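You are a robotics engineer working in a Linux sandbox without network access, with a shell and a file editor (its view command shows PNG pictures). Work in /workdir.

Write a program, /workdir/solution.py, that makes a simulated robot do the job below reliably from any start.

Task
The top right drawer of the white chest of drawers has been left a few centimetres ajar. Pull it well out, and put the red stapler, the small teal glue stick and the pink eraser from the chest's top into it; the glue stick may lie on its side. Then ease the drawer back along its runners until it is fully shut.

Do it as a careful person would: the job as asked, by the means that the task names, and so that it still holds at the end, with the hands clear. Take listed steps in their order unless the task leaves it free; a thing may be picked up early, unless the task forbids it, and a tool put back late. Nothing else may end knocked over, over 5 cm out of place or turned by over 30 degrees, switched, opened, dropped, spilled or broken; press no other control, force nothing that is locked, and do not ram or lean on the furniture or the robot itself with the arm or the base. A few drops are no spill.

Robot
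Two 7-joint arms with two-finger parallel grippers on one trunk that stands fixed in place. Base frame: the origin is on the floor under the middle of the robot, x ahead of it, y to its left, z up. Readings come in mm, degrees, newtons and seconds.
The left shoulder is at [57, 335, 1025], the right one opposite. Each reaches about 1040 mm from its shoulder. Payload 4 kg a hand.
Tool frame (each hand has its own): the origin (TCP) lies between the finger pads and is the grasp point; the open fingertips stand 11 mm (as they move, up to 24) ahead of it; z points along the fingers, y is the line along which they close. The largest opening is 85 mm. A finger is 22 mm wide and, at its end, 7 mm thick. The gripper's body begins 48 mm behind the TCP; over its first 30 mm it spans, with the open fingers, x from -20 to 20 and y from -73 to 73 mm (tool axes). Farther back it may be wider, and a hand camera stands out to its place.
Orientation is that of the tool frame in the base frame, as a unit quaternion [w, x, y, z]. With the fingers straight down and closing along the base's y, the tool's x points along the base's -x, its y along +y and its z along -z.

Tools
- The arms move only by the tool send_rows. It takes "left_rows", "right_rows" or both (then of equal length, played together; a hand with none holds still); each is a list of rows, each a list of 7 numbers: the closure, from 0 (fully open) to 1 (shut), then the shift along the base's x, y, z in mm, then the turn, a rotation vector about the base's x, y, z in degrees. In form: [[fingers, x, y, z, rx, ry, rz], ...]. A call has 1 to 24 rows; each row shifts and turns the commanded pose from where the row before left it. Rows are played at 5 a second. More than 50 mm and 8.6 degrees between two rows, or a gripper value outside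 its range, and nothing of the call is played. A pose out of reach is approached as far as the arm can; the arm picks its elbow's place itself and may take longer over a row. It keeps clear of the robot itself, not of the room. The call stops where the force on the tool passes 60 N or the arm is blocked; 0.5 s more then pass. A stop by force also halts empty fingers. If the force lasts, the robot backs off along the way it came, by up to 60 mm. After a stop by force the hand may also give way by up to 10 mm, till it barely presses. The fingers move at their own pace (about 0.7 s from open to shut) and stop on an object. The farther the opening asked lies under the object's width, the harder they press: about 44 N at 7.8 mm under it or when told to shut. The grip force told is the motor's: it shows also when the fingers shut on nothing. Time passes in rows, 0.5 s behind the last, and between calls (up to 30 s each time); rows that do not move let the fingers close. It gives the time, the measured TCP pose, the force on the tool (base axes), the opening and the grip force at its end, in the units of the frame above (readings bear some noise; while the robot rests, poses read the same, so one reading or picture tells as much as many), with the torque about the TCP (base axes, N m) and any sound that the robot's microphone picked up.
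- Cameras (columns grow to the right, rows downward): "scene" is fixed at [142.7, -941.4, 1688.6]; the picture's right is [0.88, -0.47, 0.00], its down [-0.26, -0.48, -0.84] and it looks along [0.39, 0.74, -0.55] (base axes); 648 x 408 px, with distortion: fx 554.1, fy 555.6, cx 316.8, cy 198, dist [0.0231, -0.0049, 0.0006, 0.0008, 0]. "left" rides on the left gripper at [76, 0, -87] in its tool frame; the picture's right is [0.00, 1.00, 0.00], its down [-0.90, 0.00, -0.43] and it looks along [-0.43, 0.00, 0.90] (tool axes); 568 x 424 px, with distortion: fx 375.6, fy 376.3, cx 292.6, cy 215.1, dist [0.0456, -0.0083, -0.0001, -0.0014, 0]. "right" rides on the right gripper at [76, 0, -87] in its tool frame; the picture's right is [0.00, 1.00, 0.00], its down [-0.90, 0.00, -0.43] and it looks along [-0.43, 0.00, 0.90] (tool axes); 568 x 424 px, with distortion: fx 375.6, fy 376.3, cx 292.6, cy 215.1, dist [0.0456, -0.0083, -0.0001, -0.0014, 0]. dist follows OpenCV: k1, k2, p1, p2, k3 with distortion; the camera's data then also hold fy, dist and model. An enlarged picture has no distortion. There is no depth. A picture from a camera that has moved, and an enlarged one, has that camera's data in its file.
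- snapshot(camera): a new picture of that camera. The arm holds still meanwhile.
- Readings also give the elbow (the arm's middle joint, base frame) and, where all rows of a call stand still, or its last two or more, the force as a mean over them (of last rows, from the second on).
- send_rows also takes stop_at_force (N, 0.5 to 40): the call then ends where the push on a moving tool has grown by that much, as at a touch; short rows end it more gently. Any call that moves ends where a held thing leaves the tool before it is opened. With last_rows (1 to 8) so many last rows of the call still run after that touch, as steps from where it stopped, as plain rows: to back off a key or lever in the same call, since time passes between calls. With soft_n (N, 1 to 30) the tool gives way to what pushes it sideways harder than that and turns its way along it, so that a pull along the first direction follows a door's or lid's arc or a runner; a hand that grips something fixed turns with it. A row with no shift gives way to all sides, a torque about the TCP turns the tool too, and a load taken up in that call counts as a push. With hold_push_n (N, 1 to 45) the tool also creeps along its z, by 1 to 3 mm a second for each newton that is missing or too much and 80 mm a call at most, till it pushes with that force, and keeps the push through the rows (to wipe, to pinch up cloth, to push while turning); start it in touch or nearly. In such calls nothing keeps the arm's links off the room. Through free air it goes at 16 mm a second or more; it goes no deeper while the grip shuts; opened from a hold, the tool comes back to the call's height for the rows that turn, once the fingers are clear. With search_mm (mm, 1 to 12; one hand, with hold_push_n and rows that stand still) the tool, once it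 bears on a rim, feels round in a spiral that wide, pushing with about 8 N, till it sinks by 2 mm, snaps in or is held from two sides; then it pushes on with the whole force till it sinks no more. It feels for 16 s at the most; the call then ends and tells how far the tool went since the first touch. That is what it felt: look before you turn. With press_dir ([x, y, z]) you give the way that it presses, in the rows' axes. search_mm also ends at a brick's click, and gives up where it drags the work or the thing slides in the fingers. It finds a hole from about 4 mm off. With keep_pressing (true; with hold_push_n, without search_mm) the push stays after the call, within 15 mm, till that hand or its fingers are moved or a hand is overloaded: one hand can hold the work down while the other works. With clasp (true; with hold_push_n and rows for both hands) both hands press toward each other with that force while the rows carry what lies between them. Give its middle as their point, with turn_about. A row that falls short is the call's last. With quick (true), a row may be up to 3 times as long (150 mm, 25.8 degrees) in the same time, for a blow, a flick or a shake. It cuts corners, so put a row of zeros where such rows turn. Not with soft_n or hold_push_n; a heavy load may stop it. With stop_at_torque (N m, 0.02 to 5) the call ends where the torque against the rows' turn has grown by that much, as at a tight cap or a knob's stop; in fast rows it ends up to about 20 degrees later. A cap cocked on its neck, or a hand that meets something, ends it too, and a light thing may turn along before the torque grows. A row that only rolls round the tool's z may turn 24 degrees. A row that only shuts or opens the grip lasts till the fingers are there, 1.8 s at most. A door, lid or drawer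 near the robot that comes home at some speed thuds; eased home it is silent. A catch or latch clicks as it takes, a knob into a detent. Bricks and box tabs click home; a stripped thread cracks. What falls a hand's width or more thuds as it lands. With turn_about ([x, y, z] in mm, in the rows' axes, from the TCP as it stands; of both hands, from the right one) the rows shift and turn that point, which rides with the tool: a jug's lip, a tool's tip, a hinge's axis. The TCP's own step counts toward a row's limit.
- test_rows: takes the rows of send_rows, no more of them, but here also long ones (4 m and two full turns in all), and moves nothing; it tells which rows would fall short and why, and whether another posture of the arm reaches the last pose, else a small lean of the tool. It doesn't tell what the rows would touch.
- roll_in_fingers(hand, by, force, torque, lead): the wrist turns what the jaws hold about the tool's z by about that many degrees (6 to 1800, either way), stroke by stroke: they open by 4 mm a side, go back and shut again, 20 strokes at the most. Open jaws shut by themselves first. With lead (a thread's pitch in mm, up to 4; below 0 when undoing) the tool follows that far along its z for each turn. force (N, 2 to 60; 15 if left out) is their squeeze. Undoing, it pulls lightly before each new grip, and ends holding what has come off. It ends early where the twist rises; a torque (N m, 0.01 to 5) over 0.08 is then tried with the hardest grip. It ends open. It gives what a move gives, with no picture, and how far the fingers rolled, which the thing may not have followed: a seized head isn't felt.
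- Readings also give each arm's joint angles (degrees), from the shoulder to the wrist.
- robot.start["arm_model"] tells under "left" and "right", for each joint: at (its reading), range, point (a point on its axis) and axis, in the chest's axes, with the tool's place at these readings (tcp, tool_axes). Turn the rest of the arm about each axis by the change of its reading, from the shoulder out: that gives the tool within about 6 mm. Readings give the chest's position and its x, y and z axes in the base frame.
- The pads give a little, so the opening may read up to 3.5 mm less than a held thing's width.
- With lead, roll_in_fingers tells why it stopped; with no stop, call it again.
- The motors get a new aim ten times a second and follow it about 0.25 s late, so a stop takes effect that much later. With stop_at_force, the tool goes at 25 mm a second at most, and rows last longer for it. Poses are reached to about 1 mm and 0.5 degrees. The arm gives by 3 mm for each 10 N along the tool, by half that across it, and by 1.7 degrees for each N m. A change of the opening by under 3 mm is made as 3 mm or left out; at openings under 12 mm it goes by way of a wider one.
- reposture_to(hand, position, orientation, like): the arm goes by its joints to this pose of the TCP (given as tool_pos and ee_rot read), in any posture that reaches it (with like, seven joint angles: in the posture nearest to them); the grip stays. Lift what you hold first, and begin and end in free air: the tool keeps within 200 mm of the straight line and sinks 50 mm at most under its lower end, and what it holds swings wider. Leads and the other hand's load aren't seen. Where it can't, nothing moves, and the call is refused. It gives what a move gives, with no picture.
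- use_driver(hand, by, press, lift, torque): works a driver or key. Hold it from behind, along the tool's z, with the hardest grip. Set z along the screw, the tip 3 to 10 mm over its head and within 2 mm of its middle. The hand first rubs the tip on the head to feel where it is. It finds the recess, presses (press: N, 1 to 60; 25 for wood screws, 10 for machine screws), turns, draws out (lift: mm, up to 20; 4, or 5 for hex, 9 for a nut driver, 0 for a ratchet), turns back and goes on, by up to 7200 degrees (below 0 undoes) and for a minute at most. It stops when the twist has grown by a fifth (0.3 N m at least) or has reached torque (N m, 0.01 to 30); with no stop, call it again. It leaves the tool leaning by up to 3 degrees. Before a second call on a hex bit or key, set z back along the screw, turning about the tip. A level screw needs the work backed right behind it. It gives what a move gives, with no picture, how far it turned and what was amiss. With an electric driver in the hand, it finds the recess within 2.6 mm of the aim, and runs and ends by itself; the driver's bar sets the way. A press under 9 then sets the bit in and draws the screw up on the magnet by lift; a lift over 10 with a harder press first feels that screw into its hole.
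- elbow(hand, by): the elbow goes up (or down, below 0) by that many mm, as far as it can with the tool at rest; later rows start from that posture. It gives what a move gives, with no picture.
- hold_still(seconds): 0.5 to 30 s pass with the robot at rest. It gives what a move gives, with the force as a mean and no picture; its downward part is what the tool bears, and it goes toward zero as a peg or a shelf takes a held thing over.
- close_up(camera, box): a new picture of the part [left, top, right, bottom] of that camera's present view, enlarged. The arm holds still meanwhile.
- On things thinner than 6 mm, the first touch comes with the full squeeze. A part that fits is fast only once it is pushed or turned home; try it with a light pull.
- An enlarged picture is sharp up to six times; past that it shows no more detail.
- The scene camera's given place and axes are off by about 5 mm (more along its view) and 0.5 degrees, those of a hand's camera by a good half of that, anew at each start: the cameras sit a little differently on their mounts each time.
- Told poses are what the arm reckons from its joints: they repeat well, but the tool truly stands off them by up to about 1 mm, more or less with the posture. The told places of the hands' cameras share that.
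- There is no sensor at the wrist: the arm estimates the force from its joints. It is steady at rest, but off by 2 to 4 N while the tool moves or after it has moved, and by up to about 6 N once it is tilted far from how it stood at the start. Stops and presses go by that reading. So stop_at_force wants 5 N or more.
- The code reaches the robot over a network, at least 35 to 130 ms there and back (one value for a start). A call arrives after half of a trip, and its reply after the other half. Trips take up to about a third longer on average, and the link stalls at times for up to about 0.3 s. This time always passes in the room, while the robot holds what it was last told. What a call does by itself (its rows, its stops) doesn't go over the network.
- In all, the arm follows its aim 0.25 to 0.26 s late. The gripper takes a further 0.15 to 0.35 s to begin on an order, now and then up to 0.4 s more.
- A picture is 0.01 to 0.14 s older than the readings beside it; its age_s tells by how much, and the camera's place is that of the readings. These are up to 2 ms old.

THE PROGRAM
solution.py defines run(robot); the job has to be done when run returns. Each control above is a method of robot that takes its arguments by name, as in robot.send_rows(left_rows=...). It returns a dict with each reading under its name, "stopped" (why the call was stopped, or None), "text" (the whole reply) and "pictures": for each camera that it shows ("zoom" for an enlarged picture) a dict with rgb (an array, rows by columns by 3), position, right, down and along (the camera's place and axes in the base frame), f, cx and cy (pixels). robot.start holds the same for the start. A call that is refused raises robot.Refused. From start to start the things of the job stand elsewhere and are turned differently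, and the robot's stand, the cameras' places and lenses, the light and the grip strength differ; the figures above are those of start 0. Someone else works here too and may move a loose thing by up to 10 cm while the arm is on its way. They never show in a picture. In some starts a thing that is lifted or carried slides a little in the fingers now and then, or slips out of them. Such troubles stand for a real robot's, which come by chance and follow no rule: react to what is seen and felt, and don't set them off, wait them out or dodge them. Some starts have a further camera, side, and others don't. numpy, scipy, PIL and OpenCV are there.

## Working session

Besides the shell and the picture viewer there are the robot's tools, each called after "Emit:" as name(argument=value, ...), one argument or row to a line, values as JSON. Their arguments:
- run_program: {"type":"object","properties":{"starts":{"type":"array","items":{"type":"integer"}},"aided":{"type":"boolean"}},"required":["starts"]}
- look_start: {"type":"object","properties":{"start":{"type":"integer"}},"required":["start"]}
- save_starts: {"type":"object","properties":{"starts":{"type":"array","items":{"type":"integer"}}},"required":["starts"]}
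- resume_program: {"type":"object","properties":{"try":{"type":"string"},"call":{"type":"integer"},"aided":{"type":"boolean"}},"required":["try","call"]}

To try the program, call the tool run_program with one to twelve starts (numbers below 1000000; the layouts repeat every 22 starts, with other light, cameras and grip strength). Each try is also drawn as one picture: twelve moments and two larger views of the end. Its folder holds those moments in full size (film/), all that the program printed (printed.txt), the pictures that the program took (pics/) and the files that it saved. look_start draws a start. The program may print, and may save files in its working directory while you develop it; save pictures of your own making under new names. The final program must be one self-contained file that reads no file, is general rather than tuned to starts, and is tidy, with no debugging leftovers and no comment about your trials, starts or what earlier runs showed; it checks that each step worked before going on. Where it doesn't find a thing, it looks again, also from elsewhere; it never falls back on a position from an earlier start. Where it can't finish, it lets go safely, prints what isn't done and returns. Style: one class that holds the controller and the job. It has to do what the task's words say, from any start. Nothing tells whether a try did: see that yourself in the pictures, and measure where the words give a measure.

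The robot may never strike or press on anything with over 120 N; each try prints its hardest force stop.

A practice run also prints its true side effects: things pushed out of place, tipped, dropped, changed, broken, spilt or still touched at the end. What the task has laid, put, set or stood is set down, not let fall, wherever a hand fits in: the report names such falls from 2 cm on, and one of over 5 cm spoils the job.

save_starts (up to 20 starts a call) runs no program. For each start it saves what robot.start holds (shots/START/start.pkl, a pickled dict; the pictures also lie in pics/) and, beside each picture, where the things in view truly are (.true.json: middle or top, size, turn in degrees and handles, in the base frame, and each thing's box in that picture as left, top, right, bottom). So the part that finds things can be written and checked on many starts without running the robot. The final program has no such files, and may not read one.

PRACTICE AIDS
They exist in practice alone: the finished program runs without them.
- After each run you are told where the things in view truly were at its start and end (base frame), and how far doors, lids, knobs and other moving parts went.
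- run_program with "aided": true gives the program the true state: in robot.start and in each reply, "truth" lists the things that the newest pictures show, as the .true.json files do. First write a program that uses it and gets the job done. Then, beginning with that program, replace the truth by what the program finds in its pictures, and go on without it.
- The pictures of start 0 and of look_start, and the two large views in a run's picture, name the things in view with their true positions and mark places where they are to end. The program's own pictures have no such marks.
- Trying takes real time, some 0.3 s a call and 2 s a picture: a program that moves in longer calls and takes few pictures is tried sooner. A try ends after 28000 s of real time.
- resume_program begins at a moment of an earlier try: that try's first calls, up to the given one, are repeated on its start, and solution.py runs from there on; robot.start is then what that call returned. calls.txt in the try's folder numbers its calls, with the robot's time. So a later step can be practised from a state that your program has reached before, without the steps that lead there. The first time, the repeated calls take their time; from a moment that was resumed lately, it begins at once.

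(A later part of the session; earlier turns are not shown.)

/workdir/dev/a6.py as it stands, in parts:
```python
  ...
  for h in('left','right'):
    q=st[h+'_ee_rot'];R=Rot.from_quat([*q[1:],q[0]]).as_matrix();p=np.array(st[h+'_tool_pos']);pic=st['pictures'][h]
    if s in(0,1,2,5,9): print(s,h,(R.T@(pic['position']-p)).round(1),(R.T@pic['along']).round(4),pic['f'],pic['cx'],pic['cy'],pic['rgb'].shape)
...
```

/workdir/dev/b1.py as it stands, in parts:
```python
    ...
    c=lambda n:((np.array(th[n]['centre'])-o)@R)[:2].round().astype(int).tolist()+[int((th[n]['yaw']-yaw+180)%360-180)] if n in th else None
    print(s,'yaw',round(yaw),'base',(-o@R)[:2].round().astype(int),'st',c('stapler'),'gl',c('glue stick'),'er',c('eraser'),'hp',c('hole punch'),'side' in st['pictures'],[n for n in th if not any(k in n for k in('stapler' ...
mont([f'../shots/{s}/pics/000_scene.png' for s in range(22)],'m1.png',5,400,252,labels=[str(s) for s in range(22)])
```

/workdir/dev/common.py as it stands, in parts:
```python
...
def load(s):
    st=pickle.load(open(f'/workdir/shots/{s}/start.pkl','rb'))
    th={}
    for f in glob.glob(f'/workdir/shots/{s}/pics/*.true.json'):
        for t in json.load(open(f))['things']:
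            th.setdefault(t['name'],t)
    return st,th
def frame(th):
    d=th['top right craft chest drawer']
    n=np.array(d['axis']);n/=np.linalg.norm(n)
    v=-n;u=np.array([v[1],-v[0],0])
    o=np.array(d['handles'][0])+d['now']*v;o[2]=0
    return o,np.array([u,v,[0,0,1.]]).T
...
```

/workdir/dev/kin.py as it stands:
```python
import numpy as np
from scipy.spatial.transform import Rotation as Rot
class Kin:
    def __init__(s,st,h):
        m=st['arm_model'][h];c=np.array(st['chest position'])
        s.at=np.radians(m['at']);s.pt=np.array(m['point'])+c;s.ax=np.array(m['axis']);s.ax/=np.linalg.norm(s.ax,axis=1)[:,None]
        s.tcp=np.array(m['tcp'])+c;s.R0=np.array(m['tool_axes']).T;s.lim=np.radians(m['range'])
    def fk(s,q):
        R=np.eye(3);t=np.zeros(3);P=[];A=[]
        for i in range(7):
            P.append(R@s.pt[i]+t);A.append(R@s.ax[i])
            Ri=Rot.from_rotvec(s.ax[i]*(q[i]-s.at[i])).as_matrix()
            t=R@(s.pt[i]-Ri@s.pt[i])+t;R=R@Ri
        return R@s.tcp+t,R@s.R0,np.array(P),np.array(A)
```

View /workdir/dev/m1.png

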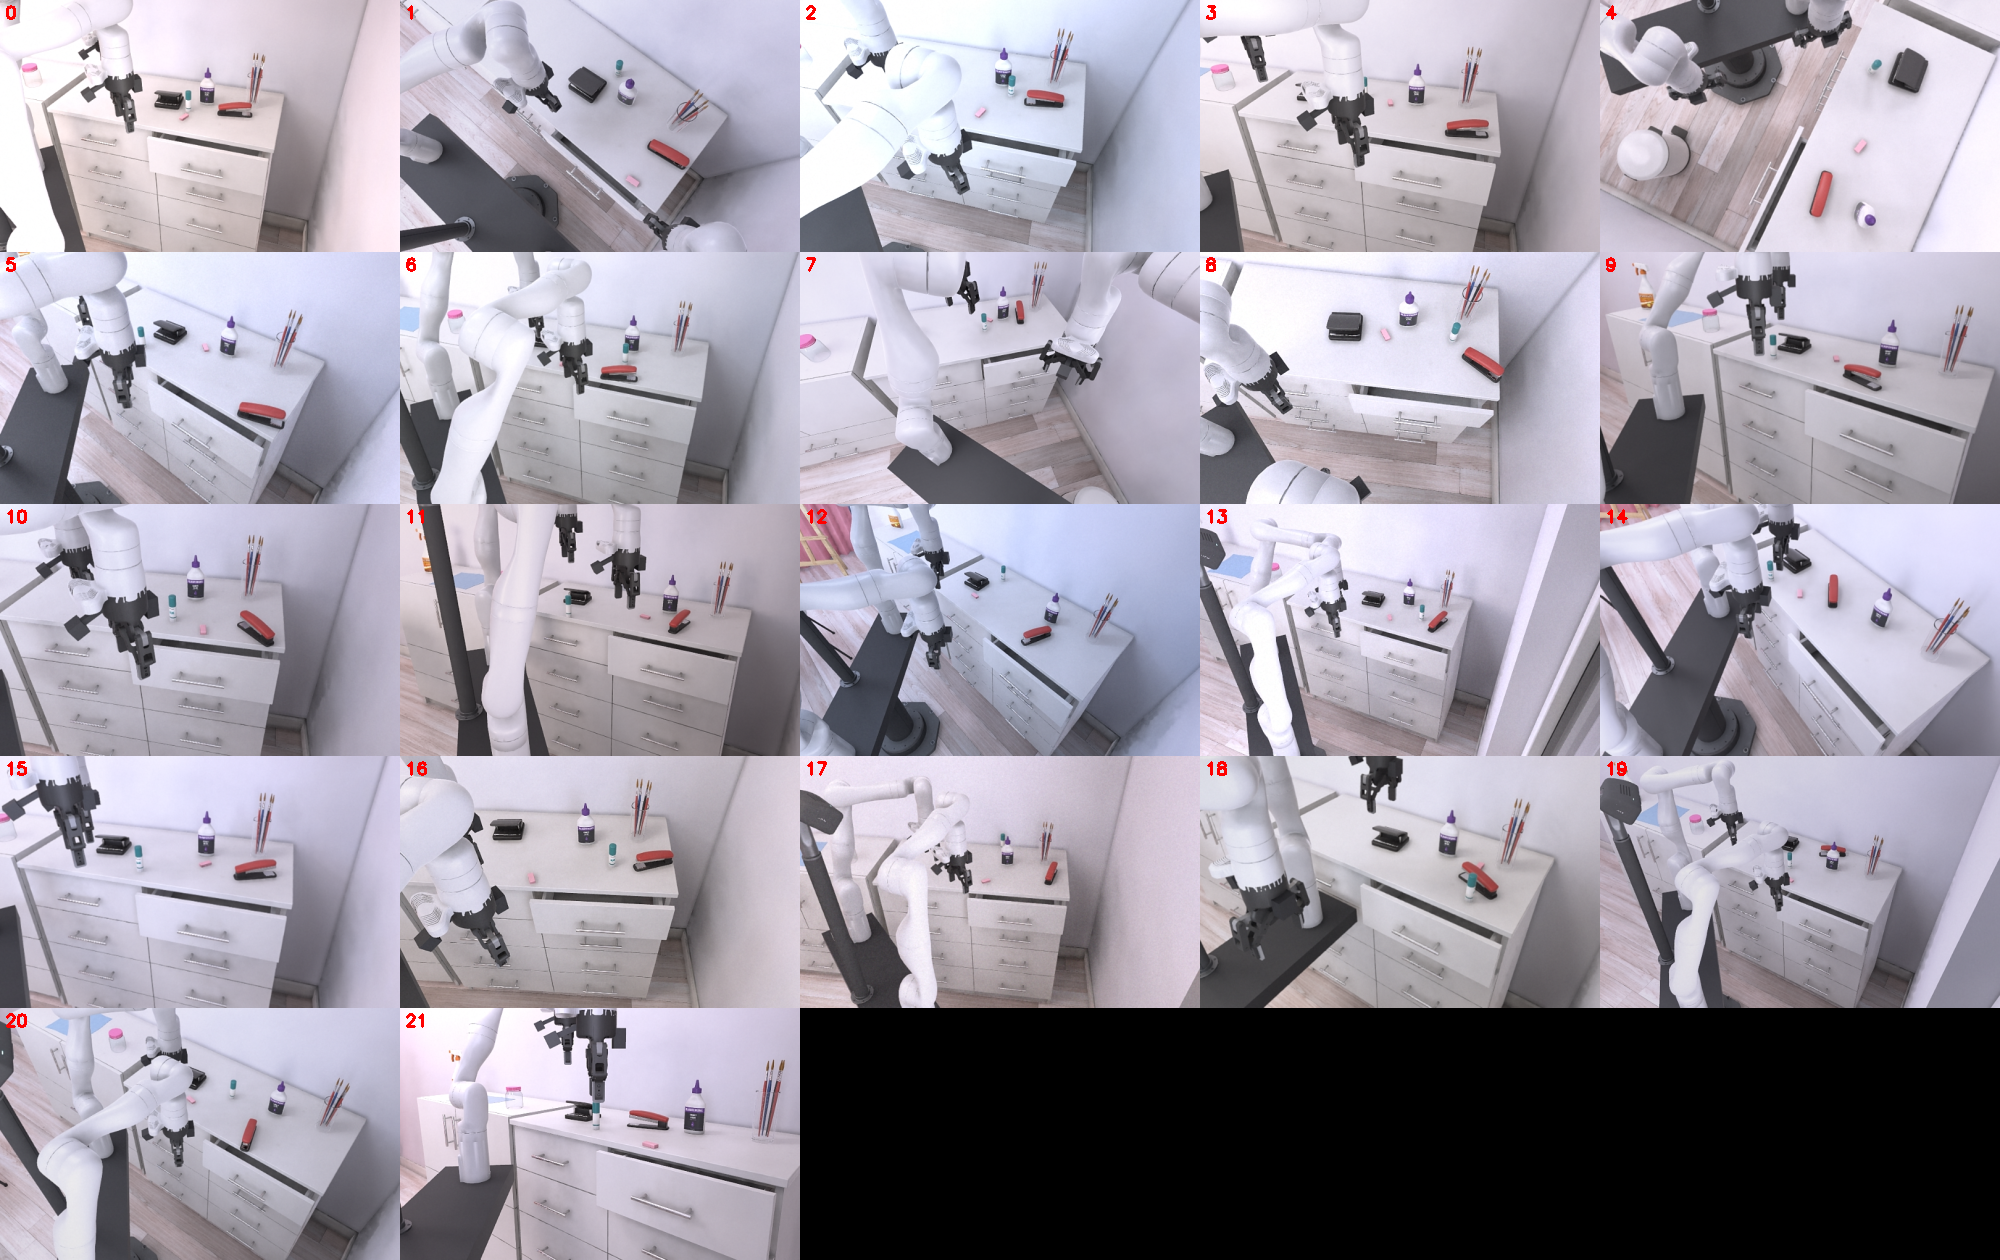

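```bash
cd /workdir/dev; cat > b2.py <<'E'
from common import *
from kin import Kin
np.set_printoptions(precision=1,suppress=True,linewidth=170)
st,th=load(0)
for h in('left','right'):
    k=Kin(st,h)
    for q in([0]*7,[-12,-22,0,92,0,50,0],[12,-22,0,92,0,50,0]):
        p,R,P,A=k.fk(np.radians(q));print(h,q,p,R[:,2],R[:,0],'\n',P[[1,3,5]].ravel())
    print(st['arm_model'][h].keys(),st['arm_model'][h]['range'])
for s in range(22):
    st,th=load(s);o,C=frame(th);out=[]
    for h,sg in(('left',-1),('right',1)):
        k=Kin(st,h);q0=np.array(st[h+'_joint angles']);q1=np.array([12*sg,-22,0,92,0,50,0])
        T=np.array([k.fk(np.radians(q0+(q1-q0)*t))[0] for t in np.linspace(0,1,20)])
        out+=[(T[0]-o)@C,round(T[:,2].min()-T[0,2]),q0.round()]
    print(s,*out)
E
python b2.py; python - <<'E'
import json,glob
for s in (1,2,7,9):
    seen=set()
    for f in glob.glob(f'/workdir/shots/{s}/pics/*.true.json'):
        for t in json.load(open(f))['things']:
            if t['name'] in('glue bottle','tall glass','art brush') and t['name'] not in seen: seen.add(t['name']);print(s,{k:v for k,v in t.items() if k!='box'})
E
```

```text
left [0, 0, 0, 0, 0, 0, 0] [  60.   328.3 2069.4] [ 0. -0.  1.] [-1.  0.  0.] 
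 [  59.9  335.1 1024.8   59.9  335.1 1445.6   60.   328.6 1759.9]
left [-12, -22, 0, 92, 0, 50, 0] [ 457.2  412.7 1367.6] [ 0.8  0.2 -0.5] [0.5 0.1 0.9] 
 [  58.8  335.  1024.8  -95.4  302.2 1414.9  194.9  357.3 1522.4]
left [12, -22, 0, 92, 0, 50, 0] [ 456.5  243.9 1367.6] [ 0.8 -0.2 -0.5] [ 0.5 -0.1  0.9] 
 [  61.   335.  1024.8  -93.2  367.8 1414.9  194.4  300.  1522.4]
dict_keys(['at', 'range', 'point', 'axis', 'slides', 'tcp', 'tool_axes']) [[-175.0, 175.0], [-126.0, 126.0], [-175.0, 175.0], [2.0, 145.0], [-175.0, 175.0], [-117.0, 117.0], [-175.0, 175.0]]
right [0, 0, 0, 0, 0, 0, 0] [  59.8 -328.7 2069.4] [-0.  0.  1.] [-1.  0. -0.] 
 [  59.9 -335.6 1024.8   59.9 -335.6 1445.6   60.  -329.  1759.9]
right [-12, -22, 0, 92, 0, 50, 0] [ 457.2 -413.2 1367.7] [ 0.8 -0.2 -0.5] [ 0.5 -0.1  0.9] 
 [  58.7 -335.5 1024.8  -95.4 -302.7 1415.   194.9 -357.7 1522.4]
right [12, -22, 0, 92, 0, 50, 0] [ 456.6 -244.4 1367.7] [ 0.8  0.2 -0.5] [0.5 0.1 0.9] 
 [  61.  -335.5 1024.8  -93.2 -368.3 1415.   194.4 -300.5 1522.4]
dict_keys(['at', 'range', 'point', 'axis', 'slides', 'tcp', 'tool_axes']) [[-175.0, 175.0], [-126.0, 126.0], [-175.0, 175.0], [2.0, 145.0], [-175.0, 175.0], [-117.0, 117.0], [-175.0, 175.0]]
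0 [-360.6  -31.5 1135.2] 0 [-28.  13. -59.  82.  11.  91. 150.] [-139.7 -344.4 1179.5] 0 [ 34.   2.   3.  80.   0.  98. 149.]
1 [-217.6   37.9 1147.1] 0 [ 42.  33.   2.  42.  -1. 105. 139.] [ 266.5  -26.3 1145.6] 0 [   2.   10.   38.   79.   -6.   93. -145.]
2 [-308.6  -50.3 1147.9] 0 [ -1.  15. -35.  73.   8.  94. 148.] [ -85.8 -258.8 1121.9] 0 [  7.  18. -29.  74.   8.  91. 146.]
3 [-387.6 -210.6 1200.4] 0 [ 29.   0.   1.  78.   0. 102. 151.] [-111.7 -316.2 1087.8] 0 [ 20.  21. -18.  73.   7.  86. 143.]
4 [-444.9  -63.1 1167.8] 0 [112. -27.  66.  87.  25. 103. 138.] [-195.3 -291.4 1111.6] 0 [ 41.  15.  -1.  77.   0.  88. 138.]
5 [-307.1 -120.9 1161.9] 0 [ 13.   4. -20.  82.   1.  95. 146.] [ -54.1 -228.3 1130.1] 0 [ 17.  20. -21.  68.   7.  93. 144.]
6 [-370.2  -44.9 1115.9] 0 [-18.  19. -58.  80.  16.  90. 142.] [-111.7 -314.6 1119.7] -1 [-30.  24. -76.  81.  23.  92. 136.]
7 [-298.7   24.2 1159.7] -6 [  45.   18.   86.   79.  -18.   99. -143.] [ -54.4 -280.3 1088.6] 0 [ 49.  24.   0.  69.  -0.  88. 131.]
8 [-352.8 -122.9 1169.2] 0 [ 33.   4.   1.  80.  -0.  96. 148.] [-140.9 -344.6 1212.6] 0 [ 29.   3.  -2.  73.   0. 104. 149.]
9 [-367.3    7.1 1113.4] -2 [-40.  32. -84.  78.  32.  96. 142.] [-182.7 -309.9 1137.8] 0 [ 39.  12.  -2.  76.   0.  92. 140.]
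10 [-291.5 -108.  1087.5] 0 [ -1.  18. -37.  81.  10.  84. 144.] [ -65.1 -355.6 1120.7] 0 [-19.  17. -56.  80.  14.  90. 144.]
11 [-359.  -120.7 1208. ] 0 [ 31.   4.  -1.  73.   0. 103. 148.] [ -63.7 -309.1 1155.8] 0 [ -5.  12. -35.  74.   7.  95. 152.]
12 [-436.   -74.3 1138.7] 0 [ -8.   5. -26.  84.   2.  91. 162.] [-148.2 -286.1 1088.2] 0 [ 12.  20. -26.  77.   8.  85. 143.]
13 [-301.8 -103.  1087.3] 0 [ -8.  19. -46.  82.  14.  85. 142.] [-142.  -385.2 1208.4] 0 [ 31.   4.  -1.  72.   0. 103. 148.]
14 [-324.5   22.6 1151.9] -3 [-40.  18. -78.  80.  17.  96. 145.] [-149.  -185.8 1140.5] 0 [ 41.  16.  -2.  71.   1.  94. 137.]
15 [-362.2  -47.8 1088.3] 0 [-13.  18. -51.  84.  14.  84. 143.] [-203.3 -311.7 1174.2] 0 [ 29.   6.  -6.  76.   1.  98. 145.]
16 [-335.3 -111.8 1136.2] 0 [  2.  18. -36.  72.  10.  94. 144.] [-205.  -358.5 1147.9] 0 [ 15.   7. -23.  81.   3.  93. 142.]
17 [-387.1  -38.6 1136. ] 0 [ -4.  11. -31.  79.   6.  91. 153.] [-195.7 -329.7 1202.6] 0 [ 32.   4.  -1.  73.   0. 102. 148.]
18 [-145.   -17.1 1197.5] 0 [ -44.   -5.  -14.   83.   -1.  102. -150.] [ -68.6 -450.8 1114.7] 0 [ 49.  22.   1.  67.  -0.  92. 133.]
19 [-401.  -106.3 1207.7] 0 [ 46.  -2.  18.  79.   1. 103. 152.] [ -80.3 -270.7 1125. ] 0 [  0.  17. -36.  75.  10.  91. 145.]
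20 [-338.8  -73.3 1187.9] 0 [-27.   8. -50.  75.   6. 100. 159.] [-164.1 -269.7 1130.7] 0 [ 43.  18.  -1.  70.   0.  92. 135.]
21 [-356.1  -19.6 1137.8] -13 [-53.  22. -94.  86.  22.  95. 140.] [ -35.1 -261.6 1087.7] 0 [  4.  18. -32.  80.   9.  84. 145.]
1 {'name': 'glue bottle', 'centre': [700.0, -170.0, 987.0], 'size': [66.0, 42.0, 175.0], 'yaw': -82.0, 'tilt': 0, 'foot_top_z': [900.0, 1075.0]}
1 {'name': 'art brush', 'centre': [745.0, -389.0, 1026.0], 'size': [225.0, 9.0, 10.0], 'yaw': -72.0, 'tilt': 84, 'foot_top_z': [914.0, 1139.0]}
1 {'name': 'tall glass', 'centre': [738.0, -369.0, 975.0], 'size': [64.0, 62.0, 150.0], 'yaw': -90.0, 'tilt': 0, 'foot_top_z': [900.0, 1050.0]}
2 {'name': 'glue bottle', 'centre': [827.0, 234.0, 987.0], 'size': [66.0, 42.0, 175.0], 'yaw': -37.0, 'tilt': 0, 'foot_top_z': [900.0, 1075.0]}
7 {'name': 'glue bottle', 'centre': [757.0, 445.0, 987.0], 'size': [66.0, 42.0, 175.0], 'yaw': -37.0, 'tilt': 0, 'foot_top_z': [900.0, 1075.0]}
9 {'name': 'glue bottle', 'centre': [863.0, 269.0, 987.0], 'size': [66.0, 42.0, 175.0], 'yaw': -37.0, 'tilt': 0, 'foot_top_z': [900.0, 1075.0]}
```

```bash
mkdir -p /workdir/dev/src; cd /workdir/dev/src; cat > 1head.py <<'E'
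"""Open the top right drawer, put the stapler, glue stick and eraser into it, and ease it shut.

Lengths are in mm, angles in degrees. A pose is a pair (position, rotation matrix) in the base
frame. The chest's frame has its origin on the floor under the middle of the shut drawer's handle,
u to the right, v into the chest and z up.
"""
import itertools
from types import SimpleNamespace as Record

import cv2
import numpy as np
from scipy.optimize import least_squares
from scipy.spatial.transform import Rotation

HANDS = ("left", "right")
WANTED = ("stapler", "glue stick", "eraser")
UP = np.array([0.0, 0.0, 1.0])
OPEN = 85.0
STANDBY = np.array([-12.0, -22.0, 0.0, 92.0, 0.0, 50.0, 0.0])
CAMERA_PLACE = np.array([76.7, 0.0, -87.4])
CAMERA_AXES = np.array([[0, 1, 0], [-0.9023, 0, -0.4311], [-0.4311, 0, 0.9023]])

# The chest, in its own frame.
TOP, FLOOR, BAR = 900.0, 730.0, 786.5
LEFT, RIGHT, FRONT, BACK = -745.0, 255.0, 28.0, 478.0
FACE, PANEL, INSIDE = 38.5, 243.0, 199.5


def turn(axis, angle):
    """The rotation matrix for an angle about the x, y or z axis."""
    return Rotation.from_euler(axis, angle, degrees=True).as_matrix()


def aim(tilt, heading):
    """The tool leaning by tilt from straight down toward heading, its camera on that side."""
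    return turn("z", heading) @ turn("y", -tilt) @ np.diag([1.0, -1.0, -1.0])


def block(x0, x1, y0, y1, z0, z1):
    """The corners of a box."""
    return np.array(list(itertools.product((x0, x1), (y0, y1), (z0, z1))), float)


def drum(radius, z0, z1, top_radius=None):
    """Points on the two rims of an upright cylinder or cone."""
    ring = np.linspace(0, 2 * np.pi, 16, endpoint=False)
    return np.array([[r * np.cos(a), r * np.sin(a), z] for a in ring
                     for r, z in ((radius, z0), (top_radius or radius, z1))])


def cover():
    """The outline of the stapler's red cover; its hinge is at +x."""
    sections = ((-69, 11, 52, 60), (-60, 17, 49, 63), (-40, 18, 46, 64), (0, 18, 41, 60),
                (60, 17, 33, 48), (70, 12, 33, 43))
    return np.array([[x, side * y, z] for x, half, low, high in sections for side in (1, -1)
                     for y, z in ((half, low), (half, high - 4), (half - 6, high))], float)


def rest(paint, boxes, grips=(), circular=False):
    """One way in which a thing can rest, in a frame on the surface under its middle.

    paint: the outline of its coloured part; boxes: the room that it takes; grips: (place along x,
    height, width, heading of the tool); circular: its turn about the vertical does not matter.
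    """
    return Record(paint=paint, boxes=boxes, grips=grips, circular=circular)


COLOURS = {"stapler": "red", "glue stick": "teal", "eraser": "pink",
           "hole punch": "dark", "glue bottle": "purple", "brushes": "ochre"}
RESTS = {
    "stapler": [
        rest(cover(), [(-75, 10, -19, 19, 0, 64), (0, 75, -19, 19, 0, 57)],
             [(s * x, 46 - 0.12 * s * x, 35.5, 90 + 90 * s) for x in (0, 15, 30, 45) for s in (1, -1)]),
    ] + [
        rest((cover() - [0, 0, 30]) @ turn("x", 90 * s).T + [0, 0, 19], [(-75, 75, -32, 32, 0, 38)],
             [(45, 20, 50, 180), (45, 20, 50, 0)]) for s in (1, -1)
    ],
    "glue stick": [
        rest(drum(12.5, 60, 97), [(-12.5, 12.5, -12.5, 12.5, 0, 97)], [(0, 74, 25, 0)], circular=True),
        rest(drum(12.5, 11.5, 48.5) @ turn("y", 90).T + [0, 0, 12.5], [(-49, 49, -12.5, 12.5, 0, 25)],
             [(0, 12, 25, 0), (0, 12, 25, 180), (-20, 12, 25, 0), (20, 12, 25, 180)]),
    ],
    "eraser": [
        rest(block(-22.5, 22.5, -y, y, 0, z), [(-22.5, 22.5, -y, y, 0, z)],
             [(0, 6, 2 * y, 0), (0, 6, 2 * y, 180), (0, 6, 45, 90), (0, 6, 45, 270)])
        for y, z in ((10, 12), (6, 20))
    ],
    "hole punch": [rest(np.r_[block(-57, 57, -52, 52, 0, 15), block(-54, 54, -45, 30, 15, 65)],
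                        [(-60, 60, -56, 56, 0, 80)])],
    "glue bottle": [rest(drum(13, 135, 175, 3), [(-35, 35, -35, 35, 0, 135), (-18, 18, -18, 18, 0, 178)],
                         circular=True)],
    "brushes": [rest(drum(32, 215, 239), [(-40, 40, -40, 40, 0, 155), (-58, 58, -58, 58, 130, 245)],
                     circular=True)],
}


class DrawerJob:
    """Finds the chest and the things on it, plans the arms' paths and does the job."""

    def __init__(self, robot):
        self.robot = robot
        self.now = robot.start
        self.closure = {hand: 0.0 for hand in HANDS}
        self.arms = {hand: self.read_arm(hand) for hand in HANDS}
        self.mounts = {}
        self.views = []
        self.origin, self.yaw, self.axes = np.zeros(3), 0.0, np.eye(3)
        self.drawn = 0.0
        self.things = {}
        self.laid = set()

    def to_base(self, points):
        return np.asarray(points, float) @ self.axes.T + self.origin

    def to_chest(self, points):
        return (np.asarray(points, float) - self.origin) @ self.axes

E
cat > 2arm.py <<'E'
    # ---- The arms ----

    def read_arm(self, hand):
        model, start = self.robot.start["arm_model"][hand], self.robot.start
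        axes, trunk = np.array(start["chest axes"]), np.array(start["chest position"])
        points = np.array(model["point"]) @ axes + trunk
        pivots = np.array(model["axis"]) @ axes
        limits = np.array(model["range"], float)
        limits[3, 0] = 12.0  # An arm that is almost straight follows its rows badly.
        return Record(at=np.array(model["at"]), limits=limits, points=points, shoulder=points[1],
                      pivots=pivots / np.linalg.norm(pivots, axis=1)[:, None],
                      tcp=np.array(model["tcp"]) @ axes + trunk,
                      tool=(np.array(model["tool_axes"]) @ axes).T)

    def forward(self, hand, joints):
        """The tool's position and rotation, and each joint's point and axis."""
        arm, rotation, shift = self.arms[hand], np.eye(3), np.zeros(3)
        points, pivots = [], []
        for point, pivot, angle in zip(arm.points, arm.pivots, np.radians(joints - arm.at)):
            points.append(rotation @ point + shift)
            pivots.append(rotation @ pivot)
            rotation = rotation @ cv2.Rodrigues(pivot * angle)[0]
            shift = points[-1] - rotation @ point
        return rotation @ arm.tcp + shift, rotation @ arm.tool, np.array(points), np.array(pivots)

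    def joints(self, hand):
        return np.array(self.now[hand + "_joint angles"], float)

    def pose(self, hand):
        w, x, y, z = self.now[hand + "_ee_rot"]
        return np.array(self.now[hand + "_tool_pos"], float), Rotation.from_quat([x, y, z, w]).as_matrix()

    @staticmethod
    def steps(start, end, shift_limit, turn_limit):
        """Splits a straight move into equal steps: their number, shift and rotation vector."""
        shift = end[0] - start[0]
        swing = Rotation.from_matrix(end[1] @ start[1].T).as_rotvec(degrees=True)
        count = int(max(np.linalg.norm(shift) / shift_limit, np.linalg.norm(swing) / turn_limit)) + 1
        return count, shift / count, swing / count

    def send(self, hand, rows, **options):
        """Plays rows of shift and turn with the present closure; tells whether all were played."""
        rows = [[self.closure[hand], *map(float, row)] for row in rows]
        for first in range(0, len(rows), 24):
            self.now = self.robot.send_rows(**{hand + "_rows": rows[first:first + 24]}, **options)
            if self.now["stopped"]:
                return False
        return True

    def move(self, hand, path, pace=40.0, slack=8.0, **options):
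        """Moves straight from pose to pose; tells whether the tool arrived."""
        for goal in path:
            count, shift, swing = self.steps(self.pose(hand), goal, pace, min(8.0, pace / 4))
            if not self.send(hand, [[*shift, *swing]] * count, **options):
                return False
            if np.linalg.norm(self.pose(hand)[0] - goal[0]) > slack:
                return False
        return True

    def set_opening(self, hand, opening):
        """Drives the fingers to an opening and gives the one that they reach."""
        self.closure[hand] = float(np.clip(1 - opening / OPEN, 0, 1))
        self.send(hand, [np.zeros(6)])
        return self.now[hand + "_width"]

    def reposture(self, hand):
        """Takes the arm by its joints to the standby posture, high above the furniture."""
        position, rotation = self.forward(hand, STANDBY)[:2]
        x, y, z, w = Rotation.from_matrix(rotation).as_quat().tolist()
        self.now = self.robot.reposture_to(hand=hand, position=position.tolist(), orientation=[w, x, y, z],
                                           like=STANDBY.tolist())

E
cat > 3plan.py <<'E'
    # ---- Room for the arms ----

    @staticmethod
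    def solid(box, origin, yaw, weight=1.0, circular=False):
        """An upright box or cylinder. Gaps to it count weight times their size."""
        low, high = np.array(box[0::2], float), np.array(box[1::2], float)
        half = (high - low) / 2
        radius = half[0] if circular else 0.0
        return [*(origin + turn("z", yaw) @ (low + half)), half[0] - radius, half[1] - radius, half[2],
                radius, np.radians(yaw), weight]

    def thing_solids(self, thing, weight):
        return [self.solid(box, thing.position, thing.yaw, weight, thing.rest.circular)
                for box in thing.rest.boxes]

    def robot_solids(self):
        """The robot's stand: its plate, its pole and the arms' feet."""
        feet = [self.solid((-52, 52, -52, 52, 740, 1080), arm.shoulder * [1, 1, 0], 0, circular=True)
                for arm in self.arms.values()]
        return feet + [self.solid(box, np.zeros(3), 0)
                       for box in ((-90, 160, -460, 460, 690, 740), (-100, -20, -40, 40, 740, 1800))]

    def solids(self, hand, drawn, without=None):
        """All that this arm must keep clear of, with the drawer drawn out that far."""
        face = FACE - drawn
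        boxes = [((LEFT, RIGHT, FRONT - 4, BACK, TOP - 22, TOP), 8), ((LEFT, RIGHT, FACE, BACK, 0, 870), 2),
                 ((LEFT, RIGHT, -8, FACE, 0, 620), 1), ((-580, -400, -8, FACE, 775, 798), 1),
                 ((-2000, LEFT - 40, 0, BACK, 0, 1200), 1), ((-2000, 700, 490, 700, 0, 2500), 0.8),
                 ((470, 700, -2000, 700, 0, 2500), 0.6),
                 ((-PANEL, PANEL, face, face + 18, 693, 877), 2),
                 ((-INSIDE, INSIDE, face + 18, face + 30, 715, 850), 1.5),
                 ((-INSIDE, INSIDE, face + 18, FACE + 50, 715, FLOOR), 8)]
        for u in (1, -1):
            boxes += [((205.5 * u - 6, 205.5 * u + 6, face + 18, FACE + 50, 715, 850), 1.5),
                      ((64 * u - 5, 64 * u + 5, -drawn - 6, face, BAR - 6, BAR + 6), 2)]
        rows = [self.solid(box, self.origin, self.yaw, weight) for box, weight in boxes] + self.robot_solids()
        for name, thing in self.things.items():
            if name != without:
                rows += self.thing_solids(thing, 1.0)
        for x, y, z, radius in self.body(HANDS[hand == "left"])[::2]:
            size = max(radius, 30) + 15
            rows.append([x, y, z, 0, 0, size, size, 0, 0.7])
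        return rows

    @staticmethod
    def fingertip(opening):
        """How far the fingertips stand ahead of the TCP."""
        return 24 - 13 * (opening / OPEN) ** 2.6

    def hand_spheres(self, opening):
        """The hand and the wrist as spheres (x, y, z, radius) in the tool frame."""
        y, tip = opening / 2, self.fingertip(opening)
        quarter = [(7, y + 3.5, tip - 3.5, 3.5), (6.5, y + 4.5, tip - 14, 4.5), (5, y + 6, tip - 25, 6),
                   (5, y + 7, tip - 36, 7), (10, y + 6, tip - 54, 10), (10, y / 2 + 6, -54, 11)]
        half = [(0, y + 21, tip - 53, 13), (0, y / 2 + 40, tip - 73, 14), (0, 55, -66 - opening / 4, 14),
                (0, 25, -85, 23), (58, 24, -153, 25)]
        middle = [(0, 0, -66, 22), (-38, 0, -104, 24), (83, 0, -100, 25), (55, 0, -112, 20)]
        middle += [(0, 0, z, 42) for z in (-122, -155, -190, -225)] + [(0, 0, -265, 47), (0, 0, -309, 54)]
        return np.array([(a * x, b * y, z, r) for x, y, z, r in quarter for a in (1, -1) for b in (1, -1)]
                        + [(x, b * y, z, r) for x, y, z, r in half for b in (1, -1)] + middle, float)

    @staticmethod
    def load_spheres(grasp):
        """The held thing as spheres in the tool frame, a little above its own underside."""
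        spheres = []
        for box in grasp.thing.rest.boxes:
            low, high = np.array(box[0::2], float) + [0, 0, 4], np.array(box[1::2], float)
            radius = min(14.0, (high - low).min() / 2)
            spans = [np.linspace(a + radius, b - radius, int(np.ceil((b - a - 2 * radius) / 24)) + 1)
                     for a, b in zip(low, high)]
            spheres += [[*((np.array(centre) - grasp.spot) @ aim(grasp.tilt, grasp.axis)), radius]
                        for centre in itertools.product(*spans)]
        return np.array(spheres)

    @staticmethod
    def carried(spheres, positions, rotations):
        """Spheres of the tool frame in the base frame, for each of many poses."""
        centres = spheres[:, :3] @ np.swapaxes(rotations, 1, 2) + positions[:, None]
        return np.dstack([centres, np.tile(spheres[:, 3], (len(centres), 1))])

    @staticmethod
    def arm_spheres(points):
        """The forearm and the upper arm's far half, from the joints' points."""
        shoulder, elbow, wrist = points[1], points[3], points[5]
        centres = [elbow + (wrist - elbow) * part for part in (0, 0.2, 0.4, 0.6, 0.8)]
        centres += [elbow + (shoulder - elbow) * part for part in (0.2, 0.4)]
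        return np.c_[centres, np.full(len(centres), 60.0)]

    def body(self, hand):
        """The whole arm as it stands now, as spheres."""
        position, rotation = self.pose(hand)
        spheres = self.carried(self.hand_spheres(self.now[hand + "_width"]), position[None], rotation[None])
        return np.r_[spheres[0], self.arm_spheres(self.forward(hand, self.joints(hand))[2])]

    @staticmethod
    def clearance(spheres, solids):
        """The least weighted gap between each set of spheres and the solids."""
        x, y, z, radius = np.moveaxis(spheres, -1, 0)
        low, high = (f(spheres[..., :3].reshape(-1, 3), axis=0) for f in (np.min, np.max))
        least = np.full(x.shape, 99.0)
        for cx, cy, cz, hx, hy, hz, rounding, yaw, weight in solids:
            reach = np.array([np.hypot(hx, hy) + rounding] * 2 + [hz]) + 120
            if np.any(low - reach > (cx, cy, cz)) or np.any(high + reach < (cx, cy, cz)):
                continue
            c, s = np.cos(yaw), np.sin(yaw)
            along, across = abs(c * (x - cx) + s * (y - cy)) - hx, abs(c * (y - cy) - s * (x - cx)) - hy
            side = np.hypot(np.maximum(along, 0), np.maximum(across, 0)) - rounding
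            gap = np.hypot(np.maximum(side, 0), np.maximum(abs(z - cz) - hz, 0)) - radius
            least = np.minimum(least, gap * weight)
        return least.min(axis=-1)

    @staticmethod
    def risk(margin):
        """The cost of a margin: nothing from 30 on, and forbidding near 0."""
        return np.where(margin < 3, np.inf, np.maximum(30 - margin, 0) ** 2 / 60)

    def follow(self, hand, joints, path, spheres, solids):
        """Predicts the arm's way along a path: the joints at its end, and its least margin."""
        position, rotation, points, pivots = self.forward(hand, joints)
        start, limits, margin, trace = (position, rotation), self.arms[hand].limits, 99.0, []
        for goal in path:
            count, shift, swing = self.steps(start, goal, 20.0, 5.0)
            for step in range(1, count + 1):
                target = start[0] + shift * step, cv2.Rodrigues(np.radians(swing * step))[0] @ start[1]
                for _ in range(2):
                    error = np.r_[target[0] - position, 300 * cv2.Rodrigues(target[1] @ rotation.T)[0][:, 0]]
                    slope = np.c_[np.cross(pivots, position - points), 300 * pivots]
                    joints = joints + np.degrees(slope @ np.linalg.solve(slope.T @ slope + 200 * np.eye(6), error))
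                    position, rotation, points, pivots = self.forward(hand, joints)
                margin = min(margin, 3 * np.minimum(joints - limits[:, 0], limits[:, 1] - joints).min() - 6)
                if margin < -5 or np.linalg.norm(target[0] - position) > 6:
                    return joints, -99.0
                trace.append((position, rotation, self.arm_spheres(points)))
            start = goal
        positions, rotations, arms = map(np.array, zip(*trace))
        spheres = np.concatenate([self.carried(spheres, positions, rotations), arms], axis=1)
        return joints, min(margin, self.clearance(spheres, solids).min())

    def wrist_distance(self, hand, positions, rotations):
        return np.linalg.norm(positions - 309.4 * rotations[..., 2] - self.arms[hand].shoulder, axis=-1)

    def raised(self, hand, pose, height):
        """A pose lifted by height, and drawn toward the shoulder where it would be out of reach."""
        position = pose[0] + height * UP
        inward = (self.arms[hand].shoulder - position) * [1, 1, 0]
        for _ in range(20):
            if self.wrist_distance(hand, position, pose[1]) > 700:
                position = position + 10 * inward / np.linalg.norm(inward)
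        return position, pose[1]

    def route(self, hand, joints, goal, opening, solids):
        """The best of a few ways to a pose: (margin, path, joints at its end)."""
        start, spheres, best = self.forward(hand, joints)[:2], self.hand_spheres(opening), (-np.inf, [], joints)
        lifts = (0, 70, 160, 260)
        for first, last in sorted(itertools.product(*[lifts if end[0][2] < 1250 else (0,)
                                                      for end in (start, goal)]), key=sum):
            path = [self.raised(hand, end, lift) for end, lift in ((start, first), (goal, last)) if lift] + [goal]
            end, margin = self.follow(hand, joints, path, spheres, solids)
            if margin > best[0] + 1:
                best = margin, path, end
            if margin >= 30:
                break
        return best

    def strain(self, hand, positions, rotations):
        """The cost of tool poses for this arm: far or near reach, sideways lean, a turned wrist."""
        distance = self.wrist_distance(hand, positions, rotations)
        outward = (positions - self.arms[hand].shoulder) * [1, 1, 0]
        outward /= np.linalg.norm(outward, axis=1)[:, None]
        sideways = np.cross(UP, outward)
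        lean = np.sum(rotations[..., 2] * sideways, axis=1) ** 2
        lean += 4 * np.minimum(np.sum(rotations[..., 2] * outward, axis=1), 0) ** 2
        cost = (np.maximum(distance - 670, 0) / 30) ** 2 + (np.maximum(380 - distance, 0) / 50) ** 2
        cost += 3 * lean + 0.25 * (1 + np.sum(rotations[..., 1] * sideways, axis=1)) ** 3
        return np.where((distance > 722) | (distance < 270), np.inf, cost)

    def rank(self, hand, poses, spheres, solids):
        """The cost of standing at each of many poses."""
        positions, rotations = map(np.array, zip(*poses))
        cost = self.strain(hand, positions, rotations)
        near = np.isfinite(cost)
        if near.any():
            cost[near] += self.risk(self.clearance(self.carried(spheres, positions[near], rotations[near]), solids))
        return cost

    # ---- Planning the drawer's moves ----

    def handle_pose(self, hold, drawn):
        """The tool on the handle, closing across the bar."""
        rotation = aim(hold.pitch, self.yaw + 90) @ turn("z", hold.spin) @ turn("y", hold.lean)
        return self.to_base((hold.u, -drawn, BAR)) - 4 * rotation[:, 2], rotation

    @staticmethod
    def backed(pose, back, up=0.0):
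        return pose[0] - back * pose[1][:, 2] + up * UP, pose[1]

    def plan_slide(self, goals):
        """The best hold on the handle for sliding the drawer to one of the goals, the first preferred."""
        spheres, options = self.hand_spheres(34), []
        for hand, goal in itertools.product(HANDS, goals):
            holds = [Record(hand=hand, goal=goal, u=u, pitch=pitch, spin=spin, lean=lean)
                     for u, pitch, spin, lean in itertools.product(
                         (0, -30, 30), (35, 45, 55, 70, 85), (90, -90), (0, 15, -15, 30, -30, 45, -45))]
            costs = sum(self.rank(hand, [self.handle_pose(hold, drawn) for hold in holds], spheres,
                                  self.solids(hand, drawn)) for drawn in (self.drawn, goal))
            options += [(cost + abs(goal - goals[0]) / 10 + (hold.lean / 30) ** 2 + abs(hold.u) / 60, hold)
                        for cost, hold in zip(costs, holds) if np.isfinite(cost)]
        best, least = None, np.inf
        for cost, hold in sorted(options, key=lambda option: option[0])[:150]:
            if cost >= least:
                break
            hand = hold.hand
            before, after = self.solids(hand, self.drawn), self.solids(hand, hold.goal)
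            first, last = self.handle_pose(hold, self.drawn), self.handle_pose(hold, hold.goal)
            reach, hold.path, joints = self.route(hand, self.joints(hand), self.backed(first, 80), OPEN, before)
            if reach < 3:
                continue
            joints, take = self.follow(hand, joints, [first], spheres, before)
            joints = self.follow(hand, joints, [last], spheres, [])[0]
            joints, leave = self.follow(hand, joints, [last, self.backed(last, 60)], spheres, after)
            cost += self.risk(min(reach, take, leave))
            if cost < least and self.route(hand, joints, self.forward(hand, STANDBY)[:2], 34, after)[0] >= 3:
                best, least = hold, cost
        return best

    def free_travel(self):
        """How far the drawer can come out and stay clear of the robot's stand, the farthest first."""
        def margin(drawn):
            front = [[*self.to_base((u, FACE - drawn, 735)), 1] for u in np.linspace(-PANEL, PANEL, 25)]
            front += [[*self.to_base((u, -drawn, BAR)), 6] for u in (-85, 0, 85)]
            return self.clearance(np.array(front), self.robot_solids())

        return [drawn for drawn in range(305, 180, -20) if margin(drawn) > 22][:4]

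    # ---- Planning a thing's way ----

    def grasp_pose(self, grasp):
        thing = grasp.thing
        return (thing.position + turn("z", thing.yaw) @ grasp.spot,
                aim(grasp.tilt, thing.yaw + grasp.axis + grasp.skew))

    def laid_at(self, grasp, pose):
        """The held thing as it stands when the tool is at a pose. Closing takes the skew out."""
        yaw = np.degrees(np.arctan2(pose[1][0, 1], -pose[1][1, 1])) - grasp.axis
        return Record(name=grasp.thing.name, rest=grasp.thing.rest, yaw=yaw,
                      position=pose[0] - turn("z", yaw) @ grasp.spot)

    def grasps(self, thing):
        """The grasps on a thing that have room, with their costs, the best first."""
        circular, options = thing.rest.circular, []
        skews = range(0, 360, 15) if circular else (0, 8, -8, 16, -16, 24, -24, 32, -32)
        for hand, room in itertools.product(HANDS, (24, 44)):
            solids = self.solids(hand, self.drawn, thing.name) + self.thing_solids(thing, 2.0)
            for x, height, width, axis in thing.rest.grips:
                opening, grasps = min(width + room, OPEN), []
                for tilt, skew in itertools.product((0, 12, 24, 36, 45, 54, 62, 70, 78), skews):
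                    lowest = self.fingertip(width) * np.cos(np.radians(tilt)) + 9.5 * np.sin(np.radians(tilt))
                    grasps.append(Record(hand=hand, thing=thing, spot=np.array([x, 0, max(height, lowest + 2.5)]),
                                         width=width, opening=opening, axis=axis, tilt=tilt, skew=skew))
                costs = self.rank(hand, [self.grasp_pose(g) for g in grasps], self.hand_spheres(opening), solids)
                options += [(cost + (x / 40) ** 2 + ((g.tilt - 15) / 40) ** 2 + (axis % 180 != 0)
                             + (0 if circular else (g.skew / 10) ** 2), g)
                            for cost, g in zip(costs, grasps) if np.isfinite(cost)]
        return sorted(options, key=lambda option: option[0])

    def places(self, grasp, level):
        """Poses for setting the held thing down in the drawer or on the top, with their costs."""
        hand, front = grasp.hand, FACE + 30 - self.drawn
        if level == FLOOR:
            spots = itertools.product(np.linspace(-160, 160, 9), np.linspace(front + 35, FRONT - 40, 5))
        else:
            spots = itertools.product(np.linspace(-560, 160, 13), (120, 165, 210))
        poses = [(self.to_base((u, v, level + grasp.spot[2])), aim(grasp.tilt, self.yaw + heading))
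                 for u, v in spots for heading in range(-45, 181, 15)]
        solids, load = self.solids(hand, self.drawn, grasp.thing.name), self.load_spheres(grasp)
        spheres = np.r_[self.hand_spheres(grasp.width + 20), load]
        costs = self.rank(hand, poses, spheres, solids)
        costs += self.rank(hand, [self.backed(pose, 0, 90) for pose in poses], spheres, solids) / 2
        start, options = self.grasp_pose(grasp), []
        for cost, pose in zip(costs, poses):
            if np.isfinite(cost):
                cost += np.linalg.norm(pose[0] - start[0]) / 400 + (1 - pose[1][:, 1] @ start[1][:, 1]) / 2
                if level == TOP:
                    cost += (np.linalg.norm((pose[0] - self.arms[hand].shoulder)[:2]) - 540) ** 2 / 4000
                options.append((cost, pose))
        return sorted(options, key=lambda option: option[0])

    def carries(self, start, end):
        """Paths from a grasp to a place, low ones first, that stay over the top and the open drawer."""
        (u0, v0, z0), (u1, v1, z1) = self.to_chest(start[0]), self.to_chest(end[0])
        gates = [None]
        if v0 > FRONT > v1 and max(abs(u0 + (u1 - u0) * (v0 - v) / (v0 - v1)) for v in (FRONT, min(v0, 90))) > 160:
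            gates = [(np.clip(u0, -130, 130), v) for v in (130, 80)]
        for height, gate in itertools.product((35, 90, 130, 210), gates):
            z = max(z0, z1) + height
            path = [(start[0] + (z - z0) * UP, start[1]), (end[0] + (z - z1) * UP, end[1])]
            if gate:
                swing = Rotation.from_matrix(end[1] @ start[1].T).as_rotvec()
                path.insert(1, (self.to_base((*gate, z)), cv2.Rodrigues(swing / 2)[0] @ start[1]))
            yield height / 50, path

    def check_take(self, grasp, joints):
        """The joints and the margin for going from before a thing to the grasp on it."""
        solids = self.solids(grasp.hand, self.drawn, grasp.thing.name) + self.thing_solids(grasp.thing, 2.0)
        return self.follow(grasp.hand, joints, [self.grasp_pose(grasp)], self.hand_spheres(grasp.opening), solids)

    def plan_carry(self, grasp, joints, level, budget=np.inf):
        """The best way from a grasp to a place on that level, and away from the thing again."""
        hand, best = grasp.hand, None
        solids = self.solids(hand, self.drawn, grasp.thing.name)
        spheres = np.r_[self.hand_spheres(grasp.width), self.load_spheres(grasp)]
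        for place_cost, place in self.places(grasp, level)[:8]:
            for path_cost, path in self.carries(self.grasp_pose(grasp), place):
                if place_cost + path_cost >= budget:
                    break
                end, margin = self.follow(hand, joints, path + [place], spheres, solids)
                if place_cost + path_cost + self.risk(margin) >= budget:
                    continue
                around = solids + self.thing_solids(self.laid_at(grasp, place), 3.0)
                for back in (0, 40, 90):
                    away = self.backed(place, back, 100 - back / 2)
                    leave = self.follow(hand, end, [away], self.hand_spheres(grasp.width + 20), around)[1]
                    cost = place_cost + path_cost + self.risk(min(margin, leave))
                    if cost < budget:
                        best, budget = Record(cost=cost, path=path, place=place, away=away), cost
        return best

    def plan_transfer(self, thing, level, budget=np.inf):
        """The best grasp on a thing for bringing it to the drawer's floor or to an easier place on the top."""
        best, tried = None, []
        for cost, grasp in self.grasps(thing):
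            if cost + 1.5 >= budget or len(tried) >= 40:
                break
            hand, kind = grasp.hand, (grasp.hand, grasp.tilt, grasp.axis)
            if tried.count(kind) >= 4:
                continue
            tried.append(kind)
            before = self.backed(self.grasp_pose(grasp), 65, 55)
            solids = self.solids(hand, self.drawn)
            reach, path, joints = self.route(hand, self.joints(hand), before, grasp.opening, solids)
            if reach < 3:
                continue
            joints, take = self.check_take(grasp, joints)
            cost += self.risk(min(reach, take))
            carry = self.plan_carry(grasp, joints, level, budget - cost) if cost < budget else None
            if carry:
                budget = cost + carry.cost
                best = Record(cost=budget, grasp=grasp, path=path, level=level)
        return best

E
cat > ../fake.py <<'E'
import sys,time,numpy as np,cv2,pickle,glob
sys.path.insert(0,'/workdir/dev')
from common import load,frame
src=''.join(open(f).read() for f in sorted(glob.glob('/workdir/dev/src/[0-9]*.py')))
open('/workdir/dev/main.py','w').write(src)
from main import *
np.set_printoptions(precision=1,suppress=True,linewidth=170)
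def setq(J,h,q,w=85.):
    p,R=J.forward(h,q)[:2];x,y,z,ww=Rotation.from_matrix(R).as_quat()
    J.now=dict(J.now);J.now.update({h+'_joint angles':q,h+'_tool_pos':p,h+'_ee_rot':[ww,x,y,z],h+'_width':w})
HP={3:(-420,229,5),7:(-330,229,5),11:(-450,229,5),16:(-400,229,5),19:(-400,229,5)}
def job(s,cls=DrawerJob):
    st,th=load(s);J=cls(Record(start=st));o,C=frame(th)
    J.origin,J.axes,J.yaw=o,C,np.degrees(np.arctan2(C[1,0],C[0,0]));J.drawn=60.
    for h in HANDS:setq(J,h,STANDBY)
    def put(n,p,yaw):J.things[n]=Record(name=n,rest=RESTS[n][0],position=np.array([p[0],p[1],900.]),yaw=yaw)
    for n in WANTED+('hole punch',):
        if n in th:put(n,th[n]['centre'],th[n]['yaw'])
        else:put(n,J.to_base((*HP[s][:2],0)),J.yaw+5)
    put('glue bottle',J.to_base((-74,279,0)),0);put('brushes',J.to_base((125,317,0)),0)
    return J
E
cat > ../t1.py <<'E'
from fake import *
for s in map(int,sys.argv[1:]):
    J=job(s);t=time.time()
    g=J.free_travel();h=J.plan_slide(g)
    if not h: print(s,'NO SLIDE',g);continue
    J.drawn=h.goal;c=J.plan_slide([0])
    f=lambda h:h and (h.hand,h.goal,h.u,h.pitch,h.spin,h.lean,len(h.path))
    print(s,'open',f(h),'shut',f(c),'%.1fs'%(time.time()-t))
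    for n in WANTED:
        t=time.time()
        for lev in(FLOOR,TOP):
            p=J.plan_transfer(J.things[n],lev)
            if not p:print('   ',n,lev,'NONE');continue
            g=p.grasp;q=J.route(g.hand,STANDBY,p.path[-1],g.opening,J.solids(g.hand,J.drawn))[2];q,m=J.check_take(g,q);c=J.plan_carry(g,q,lev)
            th=J.laid_at(g,c.place)
            print('   ',n,lev,'cost %.1f carry %.1f'%(p.cost,c.cost),g.hand,'x',g.spot[0],'tilt',g.tilt,'axis',g.axis,'skew',g.skew,'open',g.opening,'m %.0f'%m,'h %.0f'%(c.path[0][0][2]-900-g.spot[2]),len(c.path),'->',J.to_chest(th.position)[:2],round(th.yaw-J.yaw),'%.1fs'%(time.time()-t))
            if p.cost<25:break
        if p and lev==FLOOR:J.things[n]=th
        else: del J.things[n]
E
cd ..; python t1.py 0 1 8
```

```text
0 open ('right', 305, 0, 70, 90, -15, 1) shut ('right', 0, 0, 85, 90, -15, 2) 0.7s
    stapler 730.0 cost 5.1 carry 1.8 left x 0.0 tilt 36 axis 180 skew 0 open 79.5 m 24 h 35 2 -> [ 40.  -59.4] -165 0.7s
    glue stick 730.0 cost 2.4 carry 1.6 left x 0 tilt 12 axis 0 skew 165 open 69 m 25 h 35 2 -> [-120.   -59.4] 15 0.4s
    eraser 730.0 cost 3.5 carry 2.8 left x 0.0 tilt 12 axis 180 skew 8 open 64 m 31 h 35 2 -> [ -80.  -154.1] -135 2.1s
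1 NO SLIDE [265, 245, 225, 205]
8 open ('right', 305, 0, 70, 90, -15, 1) shut ('right', 0, 0, 85, 90, -15, 2) 0.7s
    stapler 730.0 NONE
    stapler 900.0 NONE
    glue stick 730.0 cost 3.1 carry 1.9 left x 0 tilt 54 axis 0 skew 240 open 69 m 33 h 35 2 -> [ 80.  -59.4] 15 0.5s
    eraser 730.0 cost 8.1 carry 2.9 right x 0.0 tilt 54 axis 0 skew -8 open 44 m 21 h 35 2 -> [  0. -12.] 45 1.0s
```

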